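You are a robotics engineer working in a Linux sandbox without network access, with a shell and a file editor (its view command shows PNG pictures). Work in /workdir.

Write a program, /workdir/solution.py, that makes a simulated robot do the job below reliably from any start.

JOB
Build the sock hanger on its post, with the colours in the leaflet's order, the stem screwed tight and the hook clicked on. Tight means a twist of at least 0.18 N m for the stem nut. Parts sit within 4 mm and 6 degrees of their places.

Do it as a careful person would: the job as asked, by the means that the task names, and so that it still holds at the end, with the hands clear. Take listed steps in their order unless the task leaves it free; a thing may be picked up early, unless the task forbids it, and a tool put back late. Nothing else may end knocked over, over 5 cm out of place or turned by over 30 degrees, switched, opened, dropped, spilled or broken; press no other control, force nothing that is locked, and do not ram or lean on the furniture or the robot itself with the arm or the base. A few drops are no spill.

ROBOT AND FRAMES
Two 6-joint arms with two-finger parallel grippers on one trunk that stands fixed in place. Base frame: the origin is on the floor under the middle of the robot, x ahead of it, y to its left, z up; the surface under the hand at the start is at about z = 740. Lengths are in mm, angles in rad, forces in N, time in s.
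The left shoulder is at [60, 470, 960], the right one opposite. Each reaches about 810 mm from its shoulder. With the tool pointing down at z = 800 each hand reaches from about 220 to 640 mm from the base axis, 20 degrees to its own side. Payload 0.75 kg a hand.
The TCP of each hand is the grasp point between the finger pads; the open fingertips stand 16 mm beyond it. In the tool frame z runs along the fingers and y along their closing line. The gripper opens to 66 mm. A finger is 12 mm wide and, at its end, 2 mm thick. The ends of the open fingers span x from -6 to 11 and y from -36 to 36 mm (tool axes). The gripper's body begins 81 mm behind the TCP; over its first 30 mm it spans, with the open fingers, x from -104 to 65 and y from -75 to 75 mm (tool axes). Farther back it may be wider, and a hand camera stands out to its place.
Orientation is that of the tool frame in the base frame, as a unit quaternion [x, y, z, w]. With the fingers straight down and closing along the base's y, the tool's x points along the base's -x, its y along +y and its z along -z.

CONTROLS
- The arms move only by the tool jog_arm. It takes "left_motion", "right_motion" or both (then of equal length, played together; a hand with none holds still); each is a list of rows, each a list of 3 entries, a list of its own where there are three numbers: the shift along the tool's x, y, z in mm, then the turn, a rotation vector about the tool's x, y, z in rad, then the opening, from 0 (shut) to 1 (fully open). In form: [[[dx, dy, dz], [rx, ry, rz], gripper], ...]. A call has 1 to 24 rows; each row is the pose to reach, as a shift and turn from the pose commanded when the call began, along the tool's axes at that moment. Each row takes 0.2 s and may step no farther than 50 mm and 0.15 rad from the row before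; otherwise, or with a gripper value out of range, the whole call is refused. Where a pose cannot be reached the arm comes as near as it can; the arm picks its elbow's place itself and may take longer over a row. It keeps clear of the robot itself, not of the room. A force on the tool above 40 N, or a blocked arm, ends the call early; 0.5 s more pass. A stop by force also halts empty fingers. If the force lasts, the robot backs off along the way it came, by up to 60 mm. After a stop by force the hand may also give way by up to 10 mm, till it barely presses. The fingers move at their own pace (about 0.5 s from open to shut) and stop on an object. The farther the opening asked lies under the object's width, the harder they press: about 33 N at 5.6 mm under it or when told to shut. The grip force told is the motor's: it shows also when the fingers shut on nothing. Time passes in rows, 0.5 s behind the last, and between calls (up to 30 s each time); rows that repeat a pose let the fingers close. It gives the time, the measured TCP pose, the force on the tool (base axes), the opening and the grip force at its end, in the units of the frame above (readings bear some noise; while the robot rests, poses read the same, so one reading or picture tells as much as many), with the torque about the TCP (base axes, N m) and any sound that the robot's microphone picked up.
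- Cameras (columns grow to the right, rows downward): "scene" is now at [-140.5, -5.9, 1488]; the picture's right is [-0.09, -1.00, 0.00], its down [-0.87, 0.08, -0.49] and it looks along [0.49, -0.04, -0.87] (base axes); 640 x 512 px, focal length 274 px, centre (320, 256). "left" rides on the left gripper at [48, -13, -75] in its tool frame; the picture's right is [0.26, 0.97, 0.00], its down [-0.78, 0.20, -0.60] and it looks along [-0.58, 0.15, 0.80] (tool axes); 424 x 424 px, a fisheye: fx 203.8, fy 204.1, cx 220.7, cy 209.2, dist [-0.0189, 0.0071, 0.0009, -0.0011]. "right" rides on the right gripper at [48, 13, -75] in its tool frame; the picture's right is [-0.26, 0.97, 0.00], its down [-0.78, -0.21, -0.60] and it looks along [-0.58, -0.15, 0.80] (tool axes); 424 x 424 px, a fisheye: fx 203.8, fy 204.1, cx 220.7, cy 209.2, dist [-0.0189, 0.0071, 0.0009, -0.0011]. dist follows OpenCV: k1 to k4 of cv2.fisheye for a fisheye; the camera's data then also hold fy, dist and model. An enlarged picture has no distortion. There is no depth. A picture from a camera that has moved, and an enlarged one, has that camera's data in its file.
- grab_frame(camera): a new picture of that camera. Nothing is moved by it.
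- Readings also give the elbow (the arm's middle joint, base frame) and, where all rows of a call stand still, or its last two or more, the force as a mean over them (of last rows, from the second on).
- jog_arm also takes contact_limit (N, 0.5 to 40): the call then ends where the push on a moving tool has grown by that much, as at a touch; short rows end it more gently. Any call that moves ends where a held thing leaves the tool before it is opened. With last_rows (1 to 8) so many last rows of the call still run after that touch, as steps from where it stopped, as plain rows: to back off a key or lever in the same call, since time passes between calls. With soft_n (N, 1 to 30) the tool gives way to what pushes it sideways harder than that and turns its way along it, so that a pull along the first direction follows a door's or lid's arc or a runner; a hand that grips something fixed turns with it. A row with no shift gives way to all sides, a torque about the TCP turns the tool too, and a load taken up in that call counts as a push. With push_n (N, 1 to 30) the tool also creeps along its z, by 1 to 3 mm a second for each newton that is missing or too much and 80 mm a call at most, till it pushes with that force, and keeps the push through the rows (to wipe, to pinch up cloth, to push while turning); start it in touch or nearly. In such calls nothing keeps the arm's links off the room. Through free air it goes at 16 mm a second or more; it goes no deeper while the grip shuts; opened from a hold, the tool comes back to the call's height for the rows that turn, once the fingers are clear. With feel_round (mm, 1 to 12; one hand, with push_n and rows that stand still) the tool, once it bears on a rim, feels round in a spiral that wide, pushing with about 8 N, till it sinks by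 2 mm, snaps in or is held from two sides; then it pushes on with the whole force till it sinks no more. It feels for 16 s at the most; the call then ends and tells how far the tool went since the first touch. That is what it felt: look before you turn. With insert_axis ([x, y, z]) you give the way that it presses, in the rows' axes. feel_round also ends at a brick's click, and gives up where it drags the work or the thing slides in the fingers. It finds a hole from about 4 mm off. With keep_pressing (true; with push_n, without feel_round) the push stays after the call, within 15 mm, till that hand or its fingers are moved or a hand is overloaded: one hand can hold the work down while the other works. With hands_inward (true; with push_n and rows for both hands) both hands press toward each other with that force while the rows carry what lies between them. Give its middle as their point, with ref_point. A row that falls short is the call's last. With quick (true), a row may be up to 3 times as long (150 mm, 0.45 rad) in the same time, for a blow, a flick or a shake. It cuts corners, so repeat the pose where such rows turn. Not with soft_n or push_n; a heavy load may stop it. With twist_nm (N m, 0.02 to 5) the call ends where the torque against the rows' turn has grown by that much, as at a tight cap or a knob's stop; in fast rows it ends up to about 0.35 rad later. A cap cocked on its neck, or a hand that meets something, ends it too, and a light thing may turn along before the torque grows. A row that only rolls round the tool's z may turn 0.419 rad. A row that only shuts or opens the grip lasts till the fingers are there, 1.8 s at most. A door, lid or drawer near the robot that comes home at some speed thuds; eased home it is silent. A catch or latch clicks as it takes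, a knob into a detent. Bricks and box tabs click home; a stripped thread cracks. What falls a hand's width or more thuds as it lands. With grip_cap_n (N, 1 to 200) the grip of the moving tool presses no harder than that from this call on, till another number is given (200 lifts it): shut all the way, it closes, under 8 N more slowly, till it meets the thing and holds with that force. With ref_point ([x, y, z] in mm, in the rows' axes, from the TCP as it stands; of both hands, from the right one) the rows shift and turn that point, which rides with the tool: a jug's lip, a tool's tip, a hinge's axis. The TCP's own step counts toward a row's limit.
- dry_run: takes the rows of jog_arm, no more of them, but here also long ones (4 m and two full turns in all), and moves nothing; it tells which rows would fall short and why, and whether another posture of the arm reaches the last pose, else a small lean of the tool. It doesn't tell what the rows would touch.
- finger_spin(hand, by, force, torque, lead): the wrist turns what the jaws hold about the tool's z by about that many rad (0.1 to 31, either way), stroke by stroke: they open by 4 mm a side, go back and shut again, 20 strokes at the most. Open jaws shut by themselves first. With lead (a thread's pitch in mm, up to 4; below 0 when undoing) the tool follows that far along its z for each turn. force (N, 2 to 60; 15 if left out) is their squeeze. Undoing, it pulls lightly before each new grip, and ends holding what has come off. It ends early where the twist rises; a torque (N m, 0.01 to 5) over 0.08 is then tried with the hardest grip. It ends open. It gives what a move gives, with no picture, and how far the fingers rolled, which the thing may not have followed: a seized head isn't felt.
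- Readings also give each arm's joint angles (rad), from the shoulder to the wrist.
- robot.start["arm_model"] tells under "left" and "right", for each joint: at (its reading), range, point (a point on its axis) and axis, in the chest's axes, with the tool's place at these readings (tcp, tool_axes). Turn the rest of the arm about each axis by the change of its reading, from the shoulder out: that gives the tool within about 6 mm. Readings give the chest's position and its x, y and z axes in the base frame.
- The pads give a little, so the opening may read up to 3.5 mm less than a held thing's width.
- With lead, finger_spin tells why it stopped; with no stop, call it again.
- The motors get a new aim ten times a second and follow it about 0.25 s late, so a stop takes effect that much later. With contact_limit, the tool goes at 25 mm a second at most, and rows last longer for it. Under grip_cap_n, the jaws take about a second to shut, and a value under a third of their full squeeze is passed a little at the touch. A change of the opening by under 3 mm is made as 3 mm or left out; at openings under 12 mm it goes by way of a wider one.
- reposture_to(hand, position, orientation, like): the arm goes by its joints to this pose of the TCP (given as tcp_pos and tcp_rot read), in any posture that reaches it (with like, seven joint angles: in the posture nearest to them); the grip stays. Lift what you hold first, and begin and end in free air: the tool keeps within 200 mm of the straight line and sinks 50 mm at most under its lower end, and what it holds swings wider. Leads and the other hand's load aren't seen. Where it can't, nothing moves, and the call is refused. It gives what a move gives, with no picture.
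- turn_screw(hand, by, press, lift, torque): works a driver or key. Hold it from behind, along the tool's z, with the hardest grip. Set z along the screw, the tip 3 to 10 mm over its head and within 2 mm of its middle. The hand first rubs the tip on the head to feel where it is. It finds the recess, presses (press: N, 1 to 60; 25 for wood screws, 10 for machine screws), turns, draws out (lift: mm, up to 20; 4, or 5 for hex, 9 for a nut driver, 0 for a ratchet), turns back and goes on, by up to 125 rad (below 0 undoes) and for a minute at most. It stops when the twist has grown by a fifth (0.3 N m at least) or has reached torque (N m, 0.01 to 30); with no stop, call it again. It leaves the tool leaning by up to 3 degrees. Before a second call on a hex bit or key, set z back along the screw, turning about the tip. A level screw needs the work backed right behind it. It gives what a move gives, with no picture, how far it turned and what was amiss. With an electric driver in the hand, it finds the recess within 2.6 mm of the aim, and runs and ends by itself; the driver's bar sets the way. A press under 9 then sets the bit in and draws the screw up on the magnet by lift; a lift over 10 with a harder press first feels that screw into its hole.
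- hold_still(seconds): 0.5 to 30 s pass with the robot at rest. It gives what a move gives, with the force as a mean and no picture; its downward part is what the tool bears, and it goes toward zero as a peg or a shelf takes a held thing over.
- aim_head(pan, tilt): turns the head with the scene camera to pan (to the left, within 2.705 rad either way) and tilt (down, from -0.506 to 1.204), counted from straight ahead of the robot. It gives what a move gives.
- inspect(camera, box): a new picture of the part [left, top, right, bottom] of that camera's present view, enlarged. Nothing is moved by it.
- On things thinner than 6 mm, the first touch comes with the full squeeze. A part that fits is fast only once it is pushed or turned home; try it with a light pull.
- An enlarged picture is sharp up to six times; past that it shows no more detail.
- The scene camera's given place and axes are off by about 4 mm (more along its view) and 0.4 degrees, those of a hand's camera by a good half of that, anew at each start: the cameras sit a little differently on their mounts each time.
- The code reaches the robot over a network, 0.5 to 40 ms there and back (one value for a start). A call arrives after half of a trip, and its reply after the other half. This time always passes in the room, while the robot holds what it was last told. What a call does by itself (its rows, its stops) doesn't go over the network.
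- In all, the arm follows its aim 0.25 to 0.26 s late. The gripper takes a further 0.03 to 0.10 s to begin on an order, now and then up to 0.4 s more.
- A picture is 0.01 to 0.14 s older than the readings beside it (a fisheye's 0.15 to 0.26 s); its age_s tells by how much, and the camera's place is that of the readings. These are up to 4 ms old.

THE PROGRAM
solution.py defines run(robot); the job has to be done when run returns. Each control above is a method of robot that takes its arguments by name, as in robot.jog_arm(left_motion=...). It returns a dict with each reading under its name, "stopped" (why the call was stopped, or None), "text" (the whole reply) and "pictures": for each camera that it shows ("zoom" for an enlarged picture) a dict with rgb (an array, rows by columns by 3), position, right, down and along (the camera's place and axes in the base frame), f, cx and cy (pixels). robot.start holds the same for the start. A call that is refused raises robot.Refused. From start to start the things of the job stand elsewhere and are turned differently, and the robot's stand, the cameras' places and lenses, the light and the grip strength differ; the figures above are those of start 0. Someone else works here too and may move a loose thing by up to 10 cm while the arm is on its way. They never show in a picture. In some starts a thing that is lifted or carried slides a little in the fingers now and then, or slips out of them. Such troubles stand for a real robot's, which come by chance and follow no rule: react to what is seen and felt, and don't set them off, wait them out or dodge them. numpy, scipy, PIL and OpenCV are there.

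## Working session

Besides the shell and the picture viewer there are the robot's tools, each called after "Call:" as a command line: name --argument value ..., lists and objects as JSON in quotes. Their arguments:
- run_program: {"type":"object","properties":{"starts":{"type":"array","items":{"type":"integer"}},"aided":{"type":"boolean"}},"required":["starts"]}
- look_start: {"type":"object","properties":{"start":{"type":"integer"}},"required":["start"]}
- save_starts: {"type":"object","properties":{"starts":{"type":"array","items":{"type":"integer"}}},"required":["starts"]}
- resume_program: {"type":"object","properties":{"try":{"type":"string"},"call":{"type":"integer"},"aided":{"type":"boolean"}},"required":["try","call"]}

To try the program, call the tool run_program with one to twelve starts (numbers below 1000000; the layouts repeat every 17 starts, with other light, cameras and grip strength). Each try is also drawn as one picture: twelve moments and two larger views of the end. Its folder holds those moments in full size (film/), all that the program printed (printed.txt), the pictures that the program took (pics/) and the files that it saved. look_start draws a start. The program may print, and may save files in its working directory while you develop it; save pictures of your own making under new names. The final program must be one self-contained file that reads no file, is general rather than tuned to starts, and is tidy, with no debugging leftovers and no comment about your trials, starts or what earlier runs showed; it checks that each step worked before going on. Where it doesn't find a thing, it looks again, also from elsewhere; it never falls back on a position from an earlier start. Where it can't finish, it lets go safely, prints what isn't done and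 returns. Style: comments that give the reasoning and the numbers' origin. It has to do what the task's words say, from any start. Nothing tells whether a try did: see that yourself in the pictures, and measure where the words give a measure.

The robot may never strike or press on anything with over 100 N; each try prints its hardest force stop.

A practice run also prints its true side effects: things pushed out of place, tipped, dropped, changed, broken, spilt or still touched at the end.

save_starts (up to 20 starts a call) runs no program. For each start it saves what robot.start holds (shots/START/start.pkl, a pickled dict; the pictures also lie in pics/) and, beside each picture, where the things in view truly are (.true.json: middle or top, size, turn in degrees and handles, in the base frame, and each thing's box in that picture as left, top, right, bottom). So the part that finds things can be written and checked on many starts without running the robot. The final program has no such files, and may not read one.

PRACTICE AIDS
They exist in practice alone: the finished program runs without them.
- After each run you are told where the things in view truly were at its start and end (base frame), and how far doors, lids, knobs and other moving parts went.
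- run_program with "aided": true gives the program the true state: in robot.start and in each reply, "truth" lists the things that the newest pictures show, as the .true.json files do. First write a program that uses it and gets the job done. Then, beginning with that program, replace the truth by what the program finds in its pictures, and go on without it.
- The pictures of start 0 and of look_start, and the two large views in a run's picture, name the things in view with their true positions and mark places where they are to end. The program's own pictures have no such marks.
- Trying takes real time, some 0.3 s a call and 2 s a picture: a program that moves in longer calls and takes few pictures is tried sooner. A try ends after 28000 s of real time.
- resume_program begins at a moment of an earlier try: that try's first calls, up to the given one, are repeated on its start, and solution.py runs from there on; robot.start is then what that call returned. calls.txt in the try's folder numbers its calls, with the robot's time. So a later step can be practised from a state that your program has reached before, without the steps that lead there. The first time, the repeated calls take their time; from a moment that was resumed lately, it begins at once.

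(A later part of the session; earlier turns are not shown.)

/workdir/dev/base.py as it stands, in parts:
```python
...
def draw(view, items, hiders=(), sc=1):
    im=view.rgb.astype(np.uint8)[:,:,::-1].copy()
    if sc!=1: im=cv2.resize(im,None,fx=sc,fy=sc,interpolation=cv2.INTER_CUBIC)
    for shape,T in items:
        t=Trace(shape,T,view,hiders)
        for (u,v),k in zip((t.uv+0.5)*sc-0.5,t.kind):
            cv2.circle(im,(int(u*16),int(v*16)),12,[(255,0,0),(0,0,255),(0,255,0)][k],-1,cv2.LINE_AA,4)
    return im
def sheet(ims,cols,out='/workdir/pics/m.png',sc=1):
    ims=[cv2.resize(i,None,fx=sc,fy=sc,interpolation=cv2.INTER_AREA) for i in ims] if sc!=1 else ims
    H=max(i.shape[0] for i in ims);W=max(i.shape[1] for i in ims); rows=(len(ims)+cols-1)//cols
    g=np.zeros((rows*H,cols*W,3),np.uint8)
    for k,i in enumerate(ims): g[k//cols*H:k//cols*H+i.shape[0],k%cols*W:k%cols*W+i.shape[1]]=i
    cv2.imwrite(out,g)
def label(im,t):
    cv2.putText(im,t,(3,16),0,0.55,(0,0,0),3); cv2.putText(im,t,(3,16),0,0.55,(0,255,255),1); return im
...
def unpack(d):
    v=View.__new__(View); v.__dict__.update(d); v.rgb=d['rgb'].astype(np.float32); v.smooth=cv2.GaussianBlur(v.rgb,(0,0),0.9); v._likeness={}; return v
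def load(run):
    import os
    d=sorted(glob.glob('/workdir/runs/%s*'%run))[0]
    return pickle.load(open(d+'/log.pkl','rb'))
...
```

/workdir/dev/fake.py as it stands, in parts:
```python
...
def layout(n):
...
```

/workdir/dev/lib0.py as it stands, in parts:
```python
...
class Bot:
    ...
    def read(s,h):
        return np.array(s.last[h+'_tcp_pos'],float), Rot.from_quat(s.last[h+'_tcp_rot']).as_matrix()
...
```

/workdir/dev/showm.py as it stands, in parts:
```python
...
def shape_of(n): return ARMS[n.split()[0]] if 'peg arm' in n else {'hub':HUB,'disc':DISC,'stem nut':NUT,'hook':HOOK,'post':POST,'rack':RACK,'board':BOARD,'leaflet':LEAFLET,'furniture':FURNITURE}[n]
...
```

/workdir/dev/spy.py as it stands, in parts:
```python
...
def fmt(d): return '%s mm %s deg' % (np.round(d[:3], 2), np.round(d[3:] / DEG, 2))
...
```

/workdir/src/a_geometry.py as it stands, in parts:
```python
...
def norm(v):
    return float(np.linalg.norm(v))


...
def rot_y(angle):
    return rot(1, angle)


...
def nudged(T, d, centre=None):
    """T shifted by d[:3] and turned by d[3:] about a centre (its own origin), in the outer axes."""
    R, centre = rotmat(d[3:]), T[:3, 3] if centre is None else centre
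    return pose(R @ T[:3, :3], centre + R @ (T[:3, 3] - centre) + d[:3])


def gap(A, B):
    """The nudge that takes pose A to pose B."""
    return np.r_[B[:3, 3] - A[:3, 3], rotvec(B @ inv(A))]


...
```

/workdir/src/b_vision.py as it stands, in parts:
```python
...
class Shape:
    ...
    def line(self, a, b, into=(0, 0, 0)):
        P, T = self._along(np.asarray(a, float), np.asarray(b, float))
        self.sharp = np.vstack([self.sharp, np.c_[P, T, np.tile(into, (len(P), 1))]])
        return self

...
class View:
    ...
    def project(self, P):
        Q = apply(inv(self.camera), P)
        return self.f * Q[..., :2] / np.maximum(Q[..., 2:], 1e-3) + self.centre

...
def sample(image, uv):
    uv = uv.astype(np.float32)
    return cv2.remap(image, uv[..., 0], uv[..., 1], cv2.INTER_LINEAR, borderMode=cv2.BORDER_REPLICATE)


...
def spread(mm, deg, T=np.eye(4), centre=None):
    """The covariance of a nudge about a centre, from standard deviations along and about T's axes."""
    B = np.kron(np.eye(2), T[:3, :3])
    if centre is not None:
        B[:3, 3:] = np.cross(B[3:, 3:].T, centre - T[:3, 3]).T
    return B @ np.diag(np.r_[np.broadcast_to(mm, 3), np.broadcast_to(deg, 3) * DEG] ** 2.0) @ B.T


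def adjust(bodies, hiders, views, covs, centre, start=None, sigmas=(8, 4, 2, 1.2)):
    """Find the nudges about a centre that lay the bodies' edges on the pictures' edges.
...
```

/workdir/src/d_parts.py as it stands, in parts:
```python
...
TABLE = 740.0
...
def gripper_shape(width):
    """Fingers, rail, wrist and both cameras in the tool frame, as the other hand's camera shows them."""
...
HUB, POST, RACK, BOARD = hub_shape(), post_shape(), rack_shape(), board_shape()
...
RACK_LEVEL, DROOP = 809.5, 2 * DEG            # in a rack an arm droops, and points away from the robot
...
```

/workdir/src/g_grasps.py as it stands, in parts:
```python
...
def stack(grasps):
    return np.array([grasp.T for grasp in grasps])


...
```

Call:
run_program --starts '[0,3,5,9]'

```text
start 0: the program ran to its end; ended at 204 s after 115 calls; force stops 0; side effects: none; picture: runs/016_start0/film.png
truly, at the start (base frame, mm): blue peg arm middle [375.0, 234.0, 785.0], turned -5.0 degrees; green peg arm middle [382.0, -327.0, 785.0], turned -5.0 degrees; yellow peg arm middle [383.0, 322.0, 785.0], turned -5.0 degrees; pink peg arm middle [374.0, -415.0, 785.0], turned -5.0 degrees; blue peg arm middle [386.0, -283.0, 785.0], turned -5.0 degrees; green peg arm middle [379.0, 278.0, 785.0], turned -5.0 degrees; yellow peg arm middle [378.0, -371.0, 785.0], turned -5.0 degrees; pink peg arm middle [372.0, 190.0, 785.0], turned -5.0 degrees; locking disc middle [576.0, 58.0, 749.0], turned -144.0 degrees; stem nut middle [301.0, -145.0, 754.0], turned 4.0 degrees; swivel hook middle [652.0, -121.0, 747.0], turned -64.0 degrees; eight-sided hub middle [430.0, 0.0, 831.0], turned -90.0 degrees; arm rack middle [352.0, 258.0, 774.0], turned -95.0 degrees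; arm rack middle [355.0, -347.0, 774.0], turned -95.0 degrees; peg board middle [515.0, -310.0, 751.0], turned -90.0 degrees
truly, at the end (base frame, mm): blue peg arm middle [375.0, 234.0, 785.0], turned -5.0 degrees; green peg arm middle [382.0, -327.0, 785.0], turned -5.0 degrees; yellow peg arm middle [383.0, 322.0, 785.0], turned -5.0 degrees; pink peg arm middle [374.0, -415.0, 785.0], turned -5.0 degrees; blue peg arm middle [386.0, -283.0, 785.0], turned -5.0 degrees; green peg arm middle [379.0, 278.0, 785.0], turned -5.0 degrees; yellow peg arm middle [378.0, -371.0, 785.0], turned -5.0 degrees; pink peg arm middle [372.0, 190.0, 785.0], turned -5.0 degrees; locking disc middle [576.0, 329.0, 749.0], turned -118.0 degrees; stem nut middle [600.0, -502.0, 754.0], turned -93.0 degrees; swivel hook middle [451.0, -580.0, 747.0], turned -82.0 degrees; arm rack middle [352.0, 258.0, 774.0], turned -95.0 degrees; arm rack middle [355.0, -347.0, 774.0], turned -95.0 degrees; eight-sided hub middle [430.0, 0.0, 831.0], turned -90.0 degrees; peg board middle [515.0, -310.0, 751.0], turned -90.0 degrees
0.76 [ 0.65 -1.42  1.22] mm [-0.38 -0.3   0.18] deg
  29 cal left 0.81 [-0.51  0.07 -0.16] mm [-0.06 -0.11 -0.18] deg
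  32 cal left 0.80 [-1.19  0.3  -0.16] mm [0.06 0.26 0.03] deg
  35 tips right 0.59 [ 0.78  0.83 -0.7 ] mm [-0.13 -0.03  0.23] deg
  39 cal right 0.73 [ -7.69 -12.41   2.24] mm [ 1.15  1.16 -2.2 ] deg
  43 cal right 0.77 [ 1.44 -0.13  0.23] mm [-0.25  0.1  -0.  ] deg
  47 cal right 0.75 [-1.63 -0.14 -1.03] mm [-0.01 -0.47  0.  ] deg
  50 cal right 0.72 [-0.16 -0.3   0.3 ] mm [-0.02  0.05 -0.01] deg
  53 cal right 0.73 [ 1.63 -0.39  0.23] mm [-0.24 -0.24 -0.21] deg
  57 [429.78   0.75 822.29] [array([ 1.14,  0.16, -0.47, -2.75, -0.51,  1.74,  0.5 ,  0.07,  0.04]), array([ 0.87,  0.62, -0.62, -1.97,  0.48,  0.34, -0.05, -0.13, -0.11])]
  57 plan disc left [0,13/+20t] 2.4 
  65 sight disc 0.64 [ 0.76 -5.55 -0.95] mm [ 0.08 -0.43 -3.6 ] deg
  70 close left width 26.4 [ 0.21 -0.08 -0.35] mm [ 0.   -0.13  0.07] deg
  81 plan stem nut right [3,32/+80o] 2.3 
  93 sight stem nut 0.67 [-1.18 -0.92  1.67] mm [-0.25 -1.9  -0.34] deg
  98 close right width 26.4 [-0.66 -0.49  0.12] mm [0.02 0.04 0.11] deg
 110 plan hook right [-17,77/-25t] 5.6 
 120 sight hook 0.76 [ 1.24 -3.01  0.24] mm [ 0.74 -0.83 -0.1 ] deg
 125 close right width 7.9 [ 0.36 -0.31  0.44] mm [ 0.24 -0.04  0.17] deg
 138 plan blue peg arm left [3,9/-5t] 1.6 
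 144 sight blue peg arm 0.80 [-0.55  0.59  8.33] mm [ 1.44  1.67 -0.67] deg
 150 close left width 0.0 [0.41 0.57 1.37] mm [-0.18  0.15  0.01] deg
 153 plan blue peg arm left [3,9/-5t] 1.1 
 155 sight blue peg arm 0.78 [ 0.38 -0.22  8.5 ] mm [3.13 3.26 0.22] deg
 160 close left width 0.0 [ 0.1   0.21 -0.59] mm [ 0.06 -0.04 -0.1 ] deg
 164 plan blue peg arm left [3,9/-5t] 1.0 
 165 sight blue peg arm 0.79 [-5.6  -1.07  7.05] mm [1.96 0.24 0.04] deg
 170 close left width 0.0 [-0.46  0.43 -0.56] mm [ 0.05 -0.12 -0.11] deg
 173 plan blue peg arm left [3,9/-5t] 1.0 
 174 sight blue peg arm 0.74 [-7.43 -1.19  5.  ] mm [ 1.53 -1.27 -0.3 ] deg
 179 close left width 0.0 [ 0.29  0.1  -0.89] mm [ 0.03 -0.18 -0.22] deg
 182 plan blue peg arm left [3,9/-5t] 1.0 
 184 sight blue peg arm 0.69 [-7.41 -0.5   3.66] mm [ 1.15 -1.53 -0.4 ] deg
 190 close left width 0.0 [0.12 0.77 0.76] mm [-0.09  0.2  -0.09] deg
 193 plan blue peg arm left [3,9/-5t] 1.0 
 195 sight blue peg arm 0.68 [-4.24 -1.28  2.67] mm [ 0.44 -0.61 -0.07] deg
 201 close left width 0.0 [-0.11 -0.1  -0.16] mm [ 0.08 -0.1  -0.15] deg
 204 TROUBLE the blue peg arm could not be picked up

start 3: the program ran to its end; ended at 464 s after 296 calls; force stops 0; side effects: sd lid on the floor; picture: runs/016_start3/film.png
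truly, at the start (base frame, mm): blue peg arm middle [510.0, 304.0, 785.0], turned 36.0 degrees; green peg arm middle [474.0, -286.0, 785.0], turned -3.0 degrees; yellow peg arm middle [458.0, 375.0, 785.0], turned 36.0 degrees; pink peg arm middle [470.0, -374.0, 785.0], turned -3.0 degrees; blue peg arm middle [477.0, -242.0, 785.0], turned -3.0 degrees; green peg arm middle [484.0, 339.0, 785.0], turned 36.0 degrees; yellow peg arm middle [472.0, -330.0, 785.0], turned -3.0 degrees; pink peg arm middle [536.0, 268.0, 785.0], turned 36.0 degrees; locking disc middle [386.0, -39.0, 749.0], turned 41.0 degrees; stem nut middle [725.0, -416.0, 754.0], turned 66.0 degrees; swivel hook middle [522.0, -158.0, 747.0], turned -103.0 degrees; arm rack middle [448.0, -306.0, 774.0], turned -93.0 degrees; eight-sided hub middle [530.0, -50.0, 831.0], turned -90.0 degrees; arm rack middle [476.0, 306.0, 774.0], turned -54.0 degrees; peg board middle [686.0, -319.0, 751.0], turned -90.0 degrees
truly, at the end (base frame, mm): 
ed True [0.33 0.18 0.2 ] mm [1.26 1.73 0.09] deg
 318 plan yellow peg arm left [96,7/-30t] 3.6 [10,9/+40t]
 327 sight yellow peg arm 0.81 [-0.9  -1.65 -1.3 ] mm [ 0.79 -0.72 -0.69] deg
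 333 close left width 10.9 [-0.49 -0.15  0.59] mm [-0.09 -0.01  0.03] deg
 349 sight yellow peg arm 0.61 [ 0.28 -6.23  6.67] mm [ 1.18 -2.22  0.32] deg
 355 close right width 10.9 [-0.1   0.01 -0.49] mm [ 0.18 -0.08  0.27] deg
 364 watch [270  15 240  90] 2.7
 369 measure [0.75 0.76 0.75 0.74] [ 71 213 180 198] tool [ 0.71 -1.47 -0.35] mm [ 0.08  0.09 -0.06] deg part [ 7.18  1.85 -4.02] mm [ 1.11 -0.28  0.2 ] deg
 375 measure [0.62 0.69 0.71 0.69] [ 44 213 185 169] tool [-0.24  0.28  0.06] mm [ 0.12 -0.05  0.14] deg part [0.61 0.31 0.61] mm [ 0.21 -0.33  0.1 ] deg
 385   deep [ 0.52  0.   12.73] mm [ 0.42 -0.13  0.01] deg
 386 measure [0.71 0.74 0.64 0.54] [ 38 203 197 140] tool [-0.15  0.25  0.12] mm [-0.03 -0.21  0.09] deg part [-0.56 -0.3  -0.28] mm [-0.25  0.76  0.3 ] deg
 392 measure [0.72 0.78 0.71 0.7 ] [ 55 204 183 135] tool [-0.03  0.94  0.01] mm [-0.16 -0.05  0.45] deg part [-0.11 -0.28 -1.57] mm [ 0.14 -0.58  0.05] deg
 392   seated True [-0.14 -0.28  0.51] mm [0.14 1.42 0.05] deg
 392 plan yellow peg arm right [3,9/-15t] 1.8 
 396 sight yellow peg arm 0.79 [-1.   -0.05  5.66] mm [-0.91  2.36  0.14] deg
 402 close right width 10.9 [0.15 0.1  0.51] mm [-0.04 -0.02 -0.  ] deg
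 418 watch [270  15 240   0] 2.5
 424 measure [0.72 0.78 0.72 0.66] [ 37 251 183 159] tool [-0.66 -0.59 -0.88] mm [-0.79 -0.17  0.52] deg part [-3.02  0.18 -4.56] mm [0.31 2.92 0.44] deg
 430 measure [0.72 0.73 0.71 0.67] [ 34 235 166 148] tool [-0.2  -0.01 -0.31] mm [ 0.1  -0.15 -0.08] deg part [0.36 0.37 0.14] mm [ 0.29 -0.14 -0.14] deg
 439   deep [0.45 0.49 7.88] mm [ 0.17 -0.06  0.41] deg
 440 measure [0.7  0.75 0.77 0.69] [ 35 212 150 150] tool [0.07 0.72 0.79] mm [ 0.    0.56 -1.17] deg part [ 0.09 -0.63 -0.63] mm [-0.48 -0.49 -0.18] deg
 447 measure [0.74 0.78 0.79 0.67] [ 77 200 172 147] tool [-0.07 -0.88 -1.22] mm [ 0.21 -0.84 -0.03] deg part [-0.43  0.    0.63] mm [0.11 0.73 0.44] deg
 447   seated True [ 0.42 -0.    0.67] mm [-0.12  1.27  0.43] deg
 447 plan pink peg arm right [3,9/-10t] 2.6 
 458 sight pink peg arm 0.76 [-1.73 -0.13  2.6 ] mm [-0.58  1.2   0.18] deg
 462 close right width 10.9 [-0.18 -0.91  0.08] mm [-0.09 -0.23  0.32] deg
 464 TROUBLE the right arm was stopped: stopped in row 6 (right hand): the held thing left the tool; the commanded pose is now the measured one

start 5: the program ran to its end; ended at 643 s after 440 calls; force stops 0; side effects: sd hook on the floor; picture: runs/016_start5/film.png
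truly, at the start (base frame, mm): blue peg arm middle [440.0, 337.0, 785.0], turned -25.0 degrees; green peg arm middle [408.0, -252.0, 785.0], turned -3.0 degrees; yellow peg arm middle [478.0, 416.0, 785.0], turned -25.0 degrees; pink peg arm middle [403.0, -340.0, 785.0], turned -3.0 degrees; blue peg arm middle [411.0, -208.0, 785.0], turned -3.0 degrees; green peg arm middle [459.0, 377.0, 785.0], turned -25.0 degrees; yellow peg arm middle [405.0, -296.0, 785.0], turned -3.0 degrees; pink peg arm middle [421.0, 297.0, 785.0], turned -25.0 degrees; locking disc middle [590.0, 183.0, 749.0], turned 163.0 degrees; stem nut middle [637.0, -377.0, 754.0], turned -96.0 degrees; swivel hook middle [481.0, -127.0, 747.0], turned 91.0 degrees; eight-sided hub middle [530.0, 50.0, 831.0], turned -90.0 degrees; arm rack middle [426.0, 368.0, 774.0], turned -115.0 degrees; arm rack middle [381.0, -273.0, 774.0], turned -93.0 degrees
truly, at the end (base frame, mm): blue peg arm middle [528.0, 146.0, 799.0], turned 91.0 degrees; green peg arm middle [600.0, -17.0, 799.0], turned -44.0 degrees; yellow peg arm middle [434.0, 47.0, 799.0], turned -179.0 degrees; pink peg arm middle [464.0, -20.0, 799.0], turned -134.0 degrees; blue peg arm middle [533.0, -46.0, 799.0], turned -89.0 degrees; green peg arm middle [460.0, 116.0, 799.0], turned 136.0 degrees; yellow peg arm middle [626.0, 52.0, 799.0], turned 1.0 degrees; pink peg arm middle [596.0, 119.0, 799.0], turned 46.0 degrees; locking disc middle [630.0, 300.0, 749.0], turned 174.0 degrees; stem nut middle [637.0, -377.0, 754.0], turned -96.0 degrees; swivel hook middle [291.0, -8.0, 7.0], turned -35.0 degrees; arm rack middle [427.0, 369.0, 774.0], turned -116.0 degrees; arm rack middle [382.0, -272.0, 774.0], turned -94.0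 degrees; peg board middle [615.0, -260.0, 751.0], turned -90.0 degrees
 [96,7/-15t] 4.8 [10,9/+45t]
 492 sight pink peg arm 0.75 [1.72 4.44 0.57] mm [ 0.52 -1.37 -0.69] deg
 496 close left width 10.9 [ 0.94  0.17 -0.52] mm [ 0.03  0.13 -0.12] deg
 509 sight pink peg arm 0.60 [-3.9  -2.14  7.36] mm [ 0.21 -2.74  0.86] deg
 514 close right width 10.9 [-0.33  0.26 -0.29] mm [0.12 0.03 0.08] deg
 523 watch [315  15 200 -90] 3.3
 530 measure [0.65 0.78 0.73 0.68] [ 29 161 102  81] tool [ 2.55 -0.04  0.51] mm [-0.39  0.3  -1.04] deg part [ 3.03  2.56 -2.84] mm [-1.15  1.07 -0.41] deg
 536 measure [0.66 0.77 0.76 0.61] [ 24 164 121  66] tool [-0.05  0.1  -0.23] mm [ 0.31 -0.06  0.25] deg part [ 0.2   0.08 -0.39] mm [ 0.31  0.28 -0.83] deg
 546   deep [-1.07  0.15  8.73] mm [-0.1  -0.06 -0.24] deg
 547 measure [0.48 0.77 0.69 0.57] [  7 155 124  39] tool [0.29 0.76 1.67] mm [ 0.7  -1.47  0.65] deg part [-0.02 -0.31 -0.59] mm [-0.19 -0.01 -0.06] deg
 553 measure [0.73 0.8  0.71 0.68] [150 222  95  70] tool [-0.77 -0.49 -1.3 ] mm [-0.8   0.81 -0.5 ] deg part [-0.6   0.49 -0.38] mm [-0.41 -0.92 -0.69] deg
 553   seated True [-0.11  0.83  2.98] mm [-0.94  1.64 -0.7 ] deg
 563 watch [ 75  35 200  90] 5.2
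 569 measure [0.77 0.75 0.75 0.74] [115 154  70 102] tool [0.31 0.44 0.43] mm [ 0.15  0.39 -0.14] deg part [ 0.78 -0.33 -0.43] mm [-0.62 -0.    0.81] deg
 578 measure [0.78 0.76 0.72 0.75] [109 165  87 101] tool [-0.86 -0.21 -0.03] mm [ 0.12 -0.08  0.16] deg part [-0.01 -0.16 -2.1 ] mm [-0.38 -0.79 -0.1 ] deg
 578   seated True [0.04 0.01 0.45] mm [-2.2   1.76  0.02] deg
 578 plan pink peg arm right [3,9/-35o] 2.8 
 586 sight pink peg arm 0.80 [4.76 0.26 2.71] mm [ 0.37 -0.71 -0.21] deg
 591 close right width 10.8 [ 0.13  0.06 -0.95] mm [ 0.21 -0.09  0.  ] deg
 603 watch [300  15 200 -90] 2.9
 609 measure [0.56 0.73 0.52 0.68] [109 202  17  79] tool [ 0.79  1.72 -0.14] mm [ 2.23 -2.46 -0.1 ] deg part [ 3.03  3.97 -6.48] mm [-3.04  3.52 -1.37] deg
 615 measure [0.59 0.74 0.47 0.7 ] [102 209  15  80] tool [ 0.83  0.69 -1.04] mm [-0.18  0.21 -0.34] deg part [-1.25 -1.29  1.42] mm [ 0.51 -0.07 -0.06] deg
 624   deep [-0.8  -1.26  8.57] mm [-0.26 -0.15  0.33] deg
 626 measure [0.56 0.76 0.55 0.67] [ 87 165  44  81] tool [-1.16 -2.3   2.04] mm [-0.11 -0.17 -0.51] deg part [ 0.1   0.32 -0.77] mm [-1.55  2.07 -0.49] deg
 634 measure [0.73 0.7  0.7  0.68] [117 197  66  81] tool [ 1.75  1.37 -3.25] mm [-1.14  1.25 -0.82] deg part [-1.31 -1.34 -0.5 ] mm [-2.14  0.7  -0.9 ] deg
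 634   seated True [1.85 0.02 0.59] mm [ 1.06 -0.01 -0.85] deg
 643 done

start 9: the program ran to its end; ended at 237 s after 177 calls; force stops 0; side effects: sd arm0 is still touched; picture: runs/016_start9/film.png
truly, at the start (base frame, mm): blue peg arm middle [400.0, 193.0, 785.0], turned 27.0 degrees; green peg arm middle [407.0, -284.0, 785.0], turned -14.0 degrees; yellow peg arm middle [361.0, 272.0, 785.0], turned 27.0 degrees; pink peg arm middle [386.0, -370.0, 785.0], turned -14.0 degrees; blue peg arm middle [418.0, -242.0, 785.0], turned -14.0 degrees; green peg arm middle [381.0, 232.0, 785.0], turned 27.0 degrees; yellow peg arm middle [397.0, -327.0, 785.0], turned -14.0 degrees; pink peg arm middle [420.0, 154.0, 785.0], turned 27.0 degrees; locking disc middle [542.0, 262.0, 749.0], turned 73.0 degrees; stem nut middle [416.0, -490.0, 754.0], turned 43.0 degrees; swivel hook middle [694.0, -259.0, 747.0], turned 130.0 degrees; arm rack middle [377.0, -299.0, 774.0], turned -104.0 degrees; arm rack middle [367.0, 201.0, 774.0], turned -63.0 degrees; eight-sided hub middle [480.0, -50.0, 831.0], turned -90.0 degrees
truly, at the end (base frame, mm): blue peg arm middle [484.0, 48.0, 845.0], turned 89.0 degrees; green peg arm middle [407.0, -284.0, 785.0], turned -14.0 degrees; yellow peg arm middle [361.0, 272.0, 785.0], turned 26.0 degrees; pink peg arm middle [386.0, -370.0, 785.0], turned -14.0 degrees; blue peg arm middle [480.0, -147.0, 799.0], turned -90.0 degrees; green peg arm middle [380.0, 232.0, 785.0], turned 26.0 degrees; yellow peg arm middle [396.0, -327.0, 785.0], turned -14.0 degrees; pink peg arm middle [420.0, 154.0, 785.0], turned 26.0 degrees; locking disc middle [542.0, 262.0, 749.0], turned 73.0 degrees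; stem nut middle [416.0, -490.0, 754.0], turned 43.0 degrees; swivel hook middle [694.0, -259.0, 747.0], turned 130.0 degrees; eight-sided hub middle [480.0, -51.0, 831.0], turned -90.0 degrees; arm rack middle [367.0, 201.0, 774.0], turned -64.0 degrees; arm rack middle [377.0, -300.0, 774.0], turned -104.0 degrees; leaflet middle [820.0, -5.0, 873.0], turned -86.0 degrees; peg board middle [565.0, -360.0, 751.0], turned -90.0 degrees
0.8  0.62] [ 45 201 277 296] tool [-0.08  0.01 -0.1 ] mm [-0.09  0.05  0.07] deg part [ 0.11 -0.13  0.74] mm [-0.3  -0.03  0.18] deg
 155   deep [-0.83 -4.31 23.32] mm [-0.67  0.82  0.7 ] deg
 156 measure [0.71 0.75 0.8  0.6 ] [ 41 215 274 288] tool [-0.12  0.69  0.35] mm [ 0.17  0.   -0.12] deg part [ 0.02 -0.71 -0.48] mm [1.13 0.28 0.2 ] deg
 159 measure [0.7  0.79 0.81 0.64] [ 34 197 273 309] tool [-0.07 -0.31 -0.46] mm [-0.17 -0.01 -0.07] deg part [0.04 0.8  0.5 ] mm [-0.48  0.22 -0.12] deg
 164 measure [0.73 0.79 0.8  0.62] [ 47 192 273 291] tool [0.25 0.09 0.27] mm [ 0.02  0.02 -0.03] deg part [-0.38 -0.56  0.24] mm [-0.45 -0.09 -0.15] deg
 173   deep [-0.72 -4.15 23.51] mm [-0.42  1.14  0.33] deg
 174 measure [0.72 0.75 0.8  0.62] [ 44 214 272 289] tool [-0.12  0.06  0.14] mm [ 0.14 -0.02  0.02] deg part [-0.13 -0.18 -0.49] mm [1.06 0.38 0.05] deg
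 178 measure [0.72 0.78 0.81 0.64] [ 39 198 274 310] tool [ 0.17 -0.1  -0.13] mm [-0.09  0.04 -0.1 ] deg part [-0.13  0.69  0.28] mm [-0.57  0.19 -0.11] deg
 183 measure [0.72 0.79 0.81 0.61] [ 40 191 270 288] tool [-0.21 -0.05 -0.14] mm [ 0.01  0.03 -0.01] deg part [ 0.04 -0.05  0.11] mm [-0.07 -0.01 -0.05] deg
 191   deep [-0.37 -3.95 23.13] mm [-0.59  0.94  0.6 ] deg
 192 measure [0.71 0.75 0.8  0.61] [ 42 213 271 288] tool [-0.04  0.11  0.53] mm [ 0.06 -0.04 -0.01] deg part [-0.49 -0.57 -0.27] mm [0.6  0.7  0.04] deg
 196 measure [0.74 0.79 0.81 0.65] [ 42 198 262 317] tool [ 0.19 -0.22 -0.49] mm [-0.07 -0.01 -0.11] deg part [-0.2   0.15  0.66] mm [-0.46  0.13 -0.13] deg
 202 measure [0.67 0.78 0.8  0.61] [ 49 194 277 293] tool [0.34 0.41 0.18] mm [-0.01  0.05 -0.02] deg part [-0.17  0.26 -0.58] mm [ 0.2  -0.03  0.23] deg
 212   deep [-0.29 -6.14 23.01] mm [-0.7   1.02  0.99] deg
 213 measure [0.72 0.76 0.8  0.62] [ 44 215 273 289] tool [-0.37  0.13  0.4 ] mm [ 0.16 -0.04 -0.02] deg part [ 0.12 -0.59 -0.23] mm [-0.02  0.48 -0.  ] deg
 217 measure [0.74 0.78 0.8  0.64] [ 43 198 269 317] tool [ 0.13  0.02 -0.37] mm [-0.08 -0.01 -0.05] deg part [-0.08 -0.17  0.45] mm [ 0.07 -0.3  -0.21] deg
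 223 measure [0.71 0.78 0.8  0.61] [ 41 191 272 296] tool [-0.18 -0.3  -0.35] mm [-0.05  0.1  -0.02] deg part [0.21 0.75 0.47] mm [-0.21 -0.1  -0.07] deg
 233   deep [-0.31 -3.48 23.15] mm [-0.31  0.82  0.68] deg
 234 measure [0.71 0.77 0.8  0.61] [ 40 205 276 286] tool [0.01 0.4  0.73] mm [ 0.09 -0.16  0.01] deg part [-0.19 -0.78 -0.33] mm [0.46 0.53 0.23] deg
 237 TROUBLE the blue peg arm does not go into its socket
```

```bash
cd /workdir && export OMP_NUM_THREADS=1 OPENBLAS_NUM_THREADS=1 && cat > dev/shows.py <<'E'
exec(open('/workdir/dev/showm.py').read().split("if __name__")[0])
# shows.py run idx [scale cols]: sight views with fitted edges
L=load(sys.argv[1]); E=[(i,e) for i,e in enumerate(L) if e['tag']=='sight']; print(len(E)); ims=[]
for i,e in (eval('E[%s]'%sys.argv[2]) if ':' in sys.argv[2] else [E[int(k)] for k in sys.argv[2].split(',')]):
    v=unpack(e['view']); ims.append(label(draw(v,[(shape_of(e['name']),e['T'])],sc=1.5),str(i))); print(i,e['name'],e['T'][:3,3],e['guess'][:3,3])
sheet(ims,int(sys.argv[4]) if len(sys.argv)>4 else 2,sc=float(sys.argv[3]) if len(sys.argv)>3 else 1)
E
python3 dev/shows.py 016_start0 3:5 && cp pics/m.png pics/m1.png; ls runs/016_start5 runs/016_start5/film; cat runs/016_start9/printed.txt | cut -c1-200 | sed -n 14,34p
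```

```text
9
16 blue peg arm [308.56 238.98 818.92] [309.11 238.39 810.59]
17 blue peg arm [308.94 238.77 827.41] [308.56 238.98 818.92]
runs/016_start5:
calls.txt
film
film.png
log.pkl
pics
printed.txt
solution.py

runs/016_start5/film:
00_0s.png
01_22s.png
02_66s.png
03_94s.png
04_118s.png
05_153s.png
06_217s.png
07_272s.png
08_336s.png
09_418s.png
10_577s.png
11_643s.png
  58 plan blue peg arm right [3,9/+0t] 1.5 
  62 sight blue peg arm 0.80 [-3.15  1.62  3.55] mm [-0.87  1.49 -0.65] deg
  66 close right width 10.9 [0.41 0.18 0.01] mm [ 0.14  0.05 -0.02] deg
  72 watch [  0  15 200 -90] 3.1
  82 measure [0.77 0.81 0.79 0.66] [167 194 408 377] tool [ 0.39  0.02 -0.47] mm [ 0.94 -0.36 -0.02] deg part [ 1.16 -2.36 -2.68] mm [-2.46  0.01 -0.44] deg
  88 measure [0.77 0.8  0.78 0.63] [167 201 396 349] tool [0.02 0.14 0.14] mm [-0.33 -0.14 -0.04] deg part [-0.02  0.06  0.04] mm [ 0.25 -0.28  0.11] deg
  97   deep [-0.17 -0.4   8.08] mm [ 0.07 -0.04 -0.03] deg
  98 measure [0.77 0.8  0.78 0.65] [134 178 380 330] tool [ 1.   -0.16  0.01] mm [-0.2   0.51  1.17] deg part [-0.41 -0.4  -0.  ] mm [ 0.67 -0.28  0.1 ] deg
 105 measure [0.75 0.77 0.8  0.69] [ 96 192 389 313] tool [-0.62 -0.08  0.13] mm [ 0.07 -0.62 -0.28] deg part [ 0.53 -0.3   0.41] mm [-0.44 -1.09 -0.07] deg
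 105   seated True [0.29 0.52 0.82] mm [ 1.09  1.56 -0.04] deg
 105 plan blue peg arm left [3,9/-40t] 2.0 
 116 sight blue peg arm 0.81 [-0.22  1.53 -0.1 ] mm [ 0.9   0.4  -0.91] deg
 122 close left width 10.9 [0.82 0.41 0.21] mm [-0.16  0.14  0.01] deg
 132 watch [  0  15 200   0] 3.1
 139 measure [0.71 0.8  0.8  0.63] [ 43 215 274 332] tool [ 1.18 -0.05  0.15] mm [-0.4  -0.51  1.08] deg part [-0.65  1.51  1.71] mm [0.41 0.3  0.22] deg
 145 measure [0.73 0.78 0.8  0.62] [ 45 201 277 296] tool [-0.08  0.01 -0.1 ] mm [-0.09  0.05  0.07] deg part [ 0.11 -0.13  0.74] mm [-0.3  -0.03  0.18] deg
 155   deep [-0.83 -4.31 23.32] mm [-0.67  0.82  0.7 ] deg
 156 measure [0.71 0.75 0.8  0.6 ] [ 41 215 274 288] tool [-0.12  0.69  0.35] mm [ 0.17  0.   -0.12] deg part [ 0.02 -0.71 -0.48] mm [1.13 0.28 0.2 ] deg
 159 measure [0.7  0.79 0.81 0.64] [ 34 197 273 309] tool [-0.07 -0.31 -0.46] mm [-0.17 -0.01 -0.07] deg part [0.04 0.8  0.5 ] mm [-0.48  0.22 -0.12] deg
 164 measure [0.73 0.79 0.8  0.62] [ 47 192 273 291] tool [0.25 0.09 0.27] mm [ 0.02  0.02 -0.03] deg part [-0.38 -0.56  0.24] mm [-0.45 -0.09 -0.15] deg
 173   deep [-0.72 -4.15 23.51] mm [-0.42  1.14  0.33] deg
```

View /workdir/runs/016_start5/film.png

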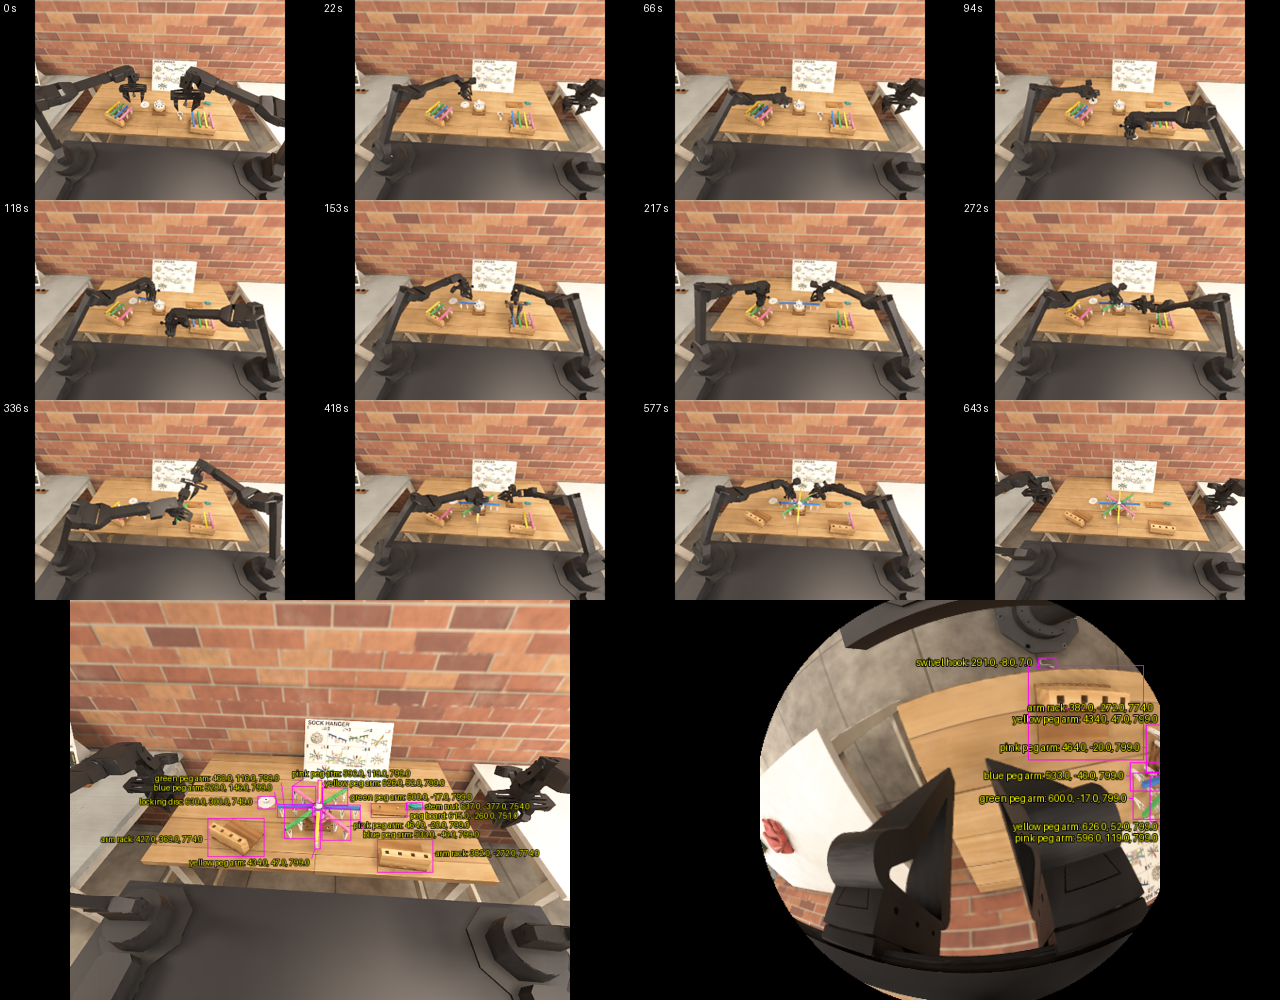

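```bash
cd /workdir && export OMP_NUM_THREADS=1 OPENBLAS_NUM_THREADS=1 && cat > dev/t10.py <<'E'
exec(open('/workdir/dev/fake.py').read())
ims=[]
for n in list(range(17))+[17,18,19]:
    W=layout(n); v=W.head; hub=W.hub.T[:3,3]
    g=np.stack(np.meshgrid(np.arange(600,-400,-5.),np.arange(800,-800,-5.),indexing='ij'),-1)+hub[:2]
    P=np.dstack([g,np.full(g.shape[:2],TABLE)])
    im=sample(v.rgb,v.project(P)).astype(np.uint8)[:,:,::-1].copy()
    for x in (-200,0,200,400): cv2.line(im,(0,(600-x)//5),(8,(600-x)//5),(0,0,255),1)
    cv2.rectangle(im,((800-550)//5,(600-400)//5),((800+550)//5,(600+200)//5),(0,255,0),1)
    ims.append(label(im,'%d %s'%(n,hub[:2].astype(int))))
sheet(ims,4)
E
python3 dev/t10.py
```

```text
(no output)
```

View /workdir/pics/m1.png

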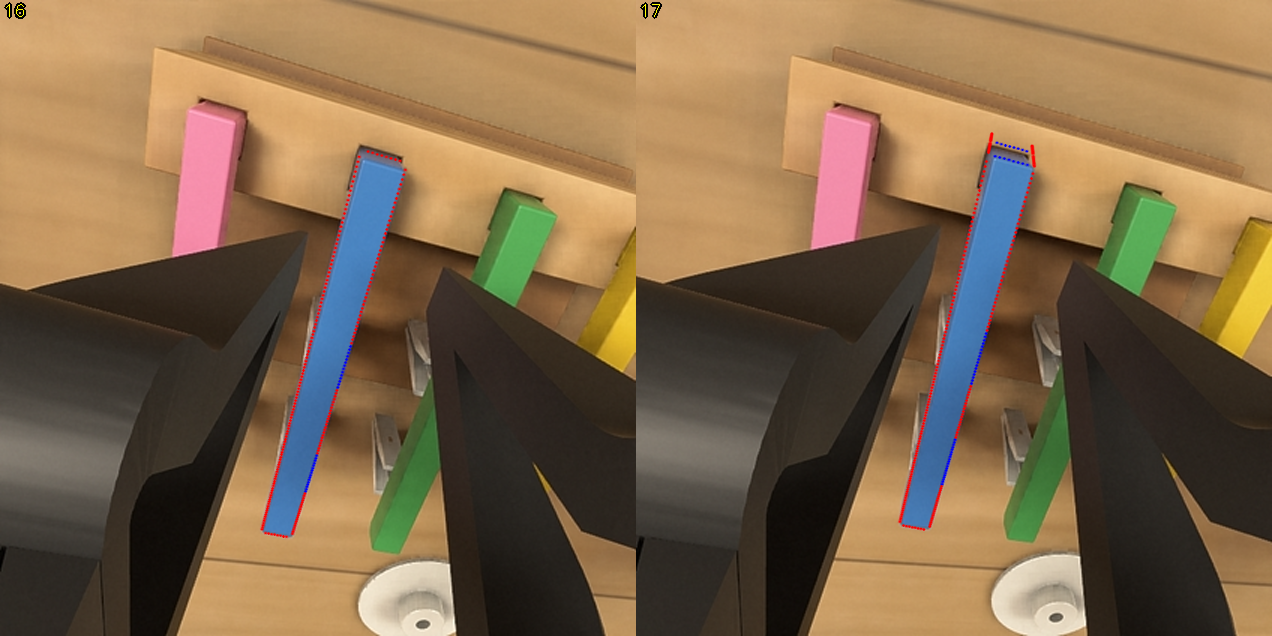

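View /workdir/pics/m.png

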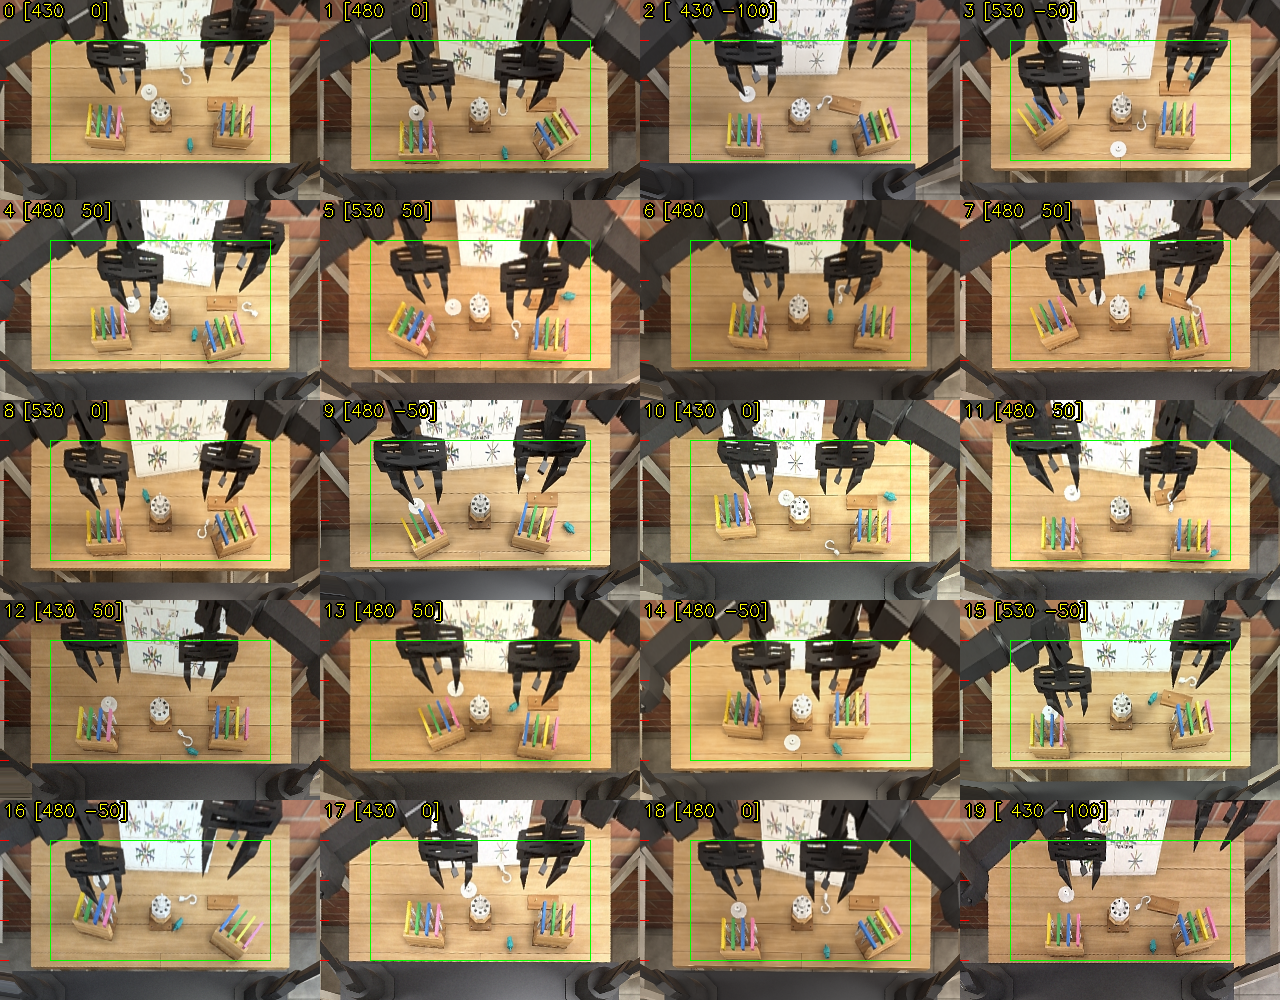

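```bash
cd /workdir && export OMP_NUM_THREADS=1 OPENBLAS_NUM_THREADS=1 && cat > dev/t11.py <<'E'
exec(open('/workdir/dev/fake.py').read())
ims=[]
for run,n in (('016_start0',0),('016_start3',3),('016_start5',5),('016_start9',9)):
    W=layout(n); L=load(run); left=list(W.arms)
    for i,e in enumerate(L):
        if e['tag']!='sight' or 'peg' not in e['name'] or e['guess'][2,3]>830 : continue
        v=unpack(e['view']); c=e['name'].split()[0]
        me=min([a for a in W.arms if a.name==c],key=lambda a:norm((a.T-e['guess'])[:3,3]))
        near=[a for a in W.arms if (a in left or a is me) and norm((a.T-me.T)[:3,3])<150]
        hid=[(RACK,a.T@rot_y(-DROOP),[1]) for a in near]+[(gripper_shape(26),v.tool,[0])]
        ce=me.T[:3,3]; st=gap(me.T,e['T'])*[1,1,0,0,0,1]
        x,H,sh,cn=adjust([(a.shape,a.T,[1]) for a in near],hid,[(v,[0])],[spread(6,2)],ce,[st],(16,8,4,2,1.2))
        print(n,i,c,len(near),'all',fmt(x[0]),sh.ravel(),'| own',fmt(gap(me.T,e['T'])))
        if len(ims)<1: ims.append(draw(v,[(a.shape,nudged(a.T,x[0],ce)) for a in near],sc=2.5))
        if me in left: left.remove(me)
sheet(ims,1)
E
python3 dev/t11.py
```

```text
0 16 blue 4 all [0.49 0.15 0.9 ] mm [ 0.52 -0.12 -0.3 ] deg [0.75 0.63 0.66 0.65] | own [-0.69 -0.77  9.42] mm [2.35 2.88 0.16] deg
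0 17 blue 4 all [0.84 0.62 1.38] mm [-0.05  0.12 -0.35] deg [0.72 0.68 0.69 0.7 ] | own [-0.31 -0.99 17.91] mm [5.48 6.14 0.39] deg
0 18 blue 4 all [1.67 0.67 1.73] mm [-0.3   0.68 -0.24] deg [0.72 0.73 0.73 0.76] | own [-5.91 -2.05 24.96] mm [7.43 6.37 0.53] deg
3 15 blue 4 all [-6.11 -0.47 -0.72] mm [ 0.44  1.08 -0.48] deg [0.79 0.74 0.69 0.7 ] | own [-6.15 -1.05 -0.24] mm [-0.3   1.09 -0.41] deg
3 24 blue 4 all [-6.17 -0.76  1.19] mm [-0.39  0.76 -0.12] deg [0.72 0.   0.79 0.68] | own [-6.91 -0.49  5.55] mm [-1.1   2.67 -0.17] deg
3 33 green 3 all [-6.01 -0.99 -0.41] mm [-0.44 -0.23 -0.47] deg [0.69 0.75 0.78] | own [-5.24 -0.28 -0.07] mm [ 1.34 -3.78  0.38] deg
3 42 green 3 all [-6.07 -1.45 -0.44] mm [-1.1  -0.11  0.17] deg [0.8  0.78 0.55] | own [-6.61 -1.25 -1.62] mm [-0.01 -0.55  0.23] deg
3 52 yellow 2 all [-5.76 -2.24 -0.32] mm [-0.06  0.16 -0.31] deg [0.8  0.71] | own [-6.27 -2.35 -0.92] mm [ 0.36 -0.48 -0.5 ] deg
3 62 yellow 2 all [-6.95 -1.61  1.29] mm [-1.09  1.06  0.29] deg [0.74 0.77] | own [-7.36 -1.3   5.67] mm [-1.39  2.71  0.29] deg
3 71 pink 1 all [-8.92 -1.42  3.31] mm [-0.85  1.77  0.43] deg [0.76] | own [-8.84 -1.63  2.49] mm [-1.3   1.48  0.5 ] deg
5 15 blue 4 all [ 2.71  0.93 -0.42] mm [ 2.38 -1.01 -0.9 ] deg [0.75 0.73 0.75 0.65] | own [ 2.8  -0.23  8.26] mm [ 4.26  2.19 -0.67] deg
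5 24 blue 4 all [-0.05 -2.23 -4.51] mm [-0.38 -0.41 -0.35] deg [0.72 0.68 0.76 0.76] | own [-0.74 -2.08 -4.31] mm [-1.12 -0.36 -0.38] deg
5 25 blue 4 all [ 0.43 -2.13 -5.28] mm [-0.06 -1.41 -0.22] deg [0.74 0.73 0.77 0.77] | own [-0.4  -2.43 -6.49] mm [-2.35 -2.79 -0.19] deg
5 26 blue 4 all [-2.67 -0.11 -1.58] mm [ 2.07 -0.44 -0.63] deg [0.79 0.   0.78 0.49] | own [-1.35 -0.11 -1.77] mm [ 0.66 -2.07 -1.02] deg
5 35 green 3 all [ 3.26 -0.09  1.73] mm [ 0.39 -0.34 -0.69] deg [0.61 0.79 0.79] | own [ 4.96 -0.66  3.19] mm [-0.17  0.78 -0.92] deg
5 56 green 3 all [ 0.48 -2.09 -5.04] mm [-0.37 -0.91 -0.76] deg [0.78 0.77 0.8 ] | own [-0.64 -2.07 -6.22] mm [-1.08 -2.53 -0.74] deg
5 68 yellow 2 all [ 3.45  0.49 14.9 ] mm [ 4.85  4.33 -0.65] deg [0.79 0.  ] | own [ 3.44  1.16 11.76] mm [ 4.93  2.76 -0.87] deg
5 77 yellow 2 all [-1.04 -2.5  -5.9 ] mm [-2.46 -1.49 -0.63] deg [0.66 0.8 ] | own [ 2.2  -1.59 -0.21] mm [-0.42 -0.19 -0.69] deg
5 87 pink 1 all [ 4.83  3.91 -0.17] mm [ 0.75 -3.22 -1.94] deg [0.75] | own [5.22 3.8  0.59] mm [ 2.06 -2.08 -1.8 ] deg
5 101 pink 1 all [ 5.73 -1.26  2.4 ] mm [ 0.23 -1.08 -0.96] deg [0.8] | own [ 6.18 -1.26  2.63] mm [ 0.42 -0.65 -0.96] deg
9 13 blue 4 all [2.34 1.53 1.85] mm [ 0.17  0.3  -0.2 ] deg [0.73 0.   0.78 0.67] | own [1.44 1.66 3.47] mm [-0.83  1.33 -0.07] deg
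9 22 blue 4 all [0.2  1.94 0.49] mm [ 0.7   0.56 -0.6 ] deg [0.79 0.73 0.67 0.68] | own [0.12 2.18 0.02] mm [ 1.21  0.71 -0.88] deg
```

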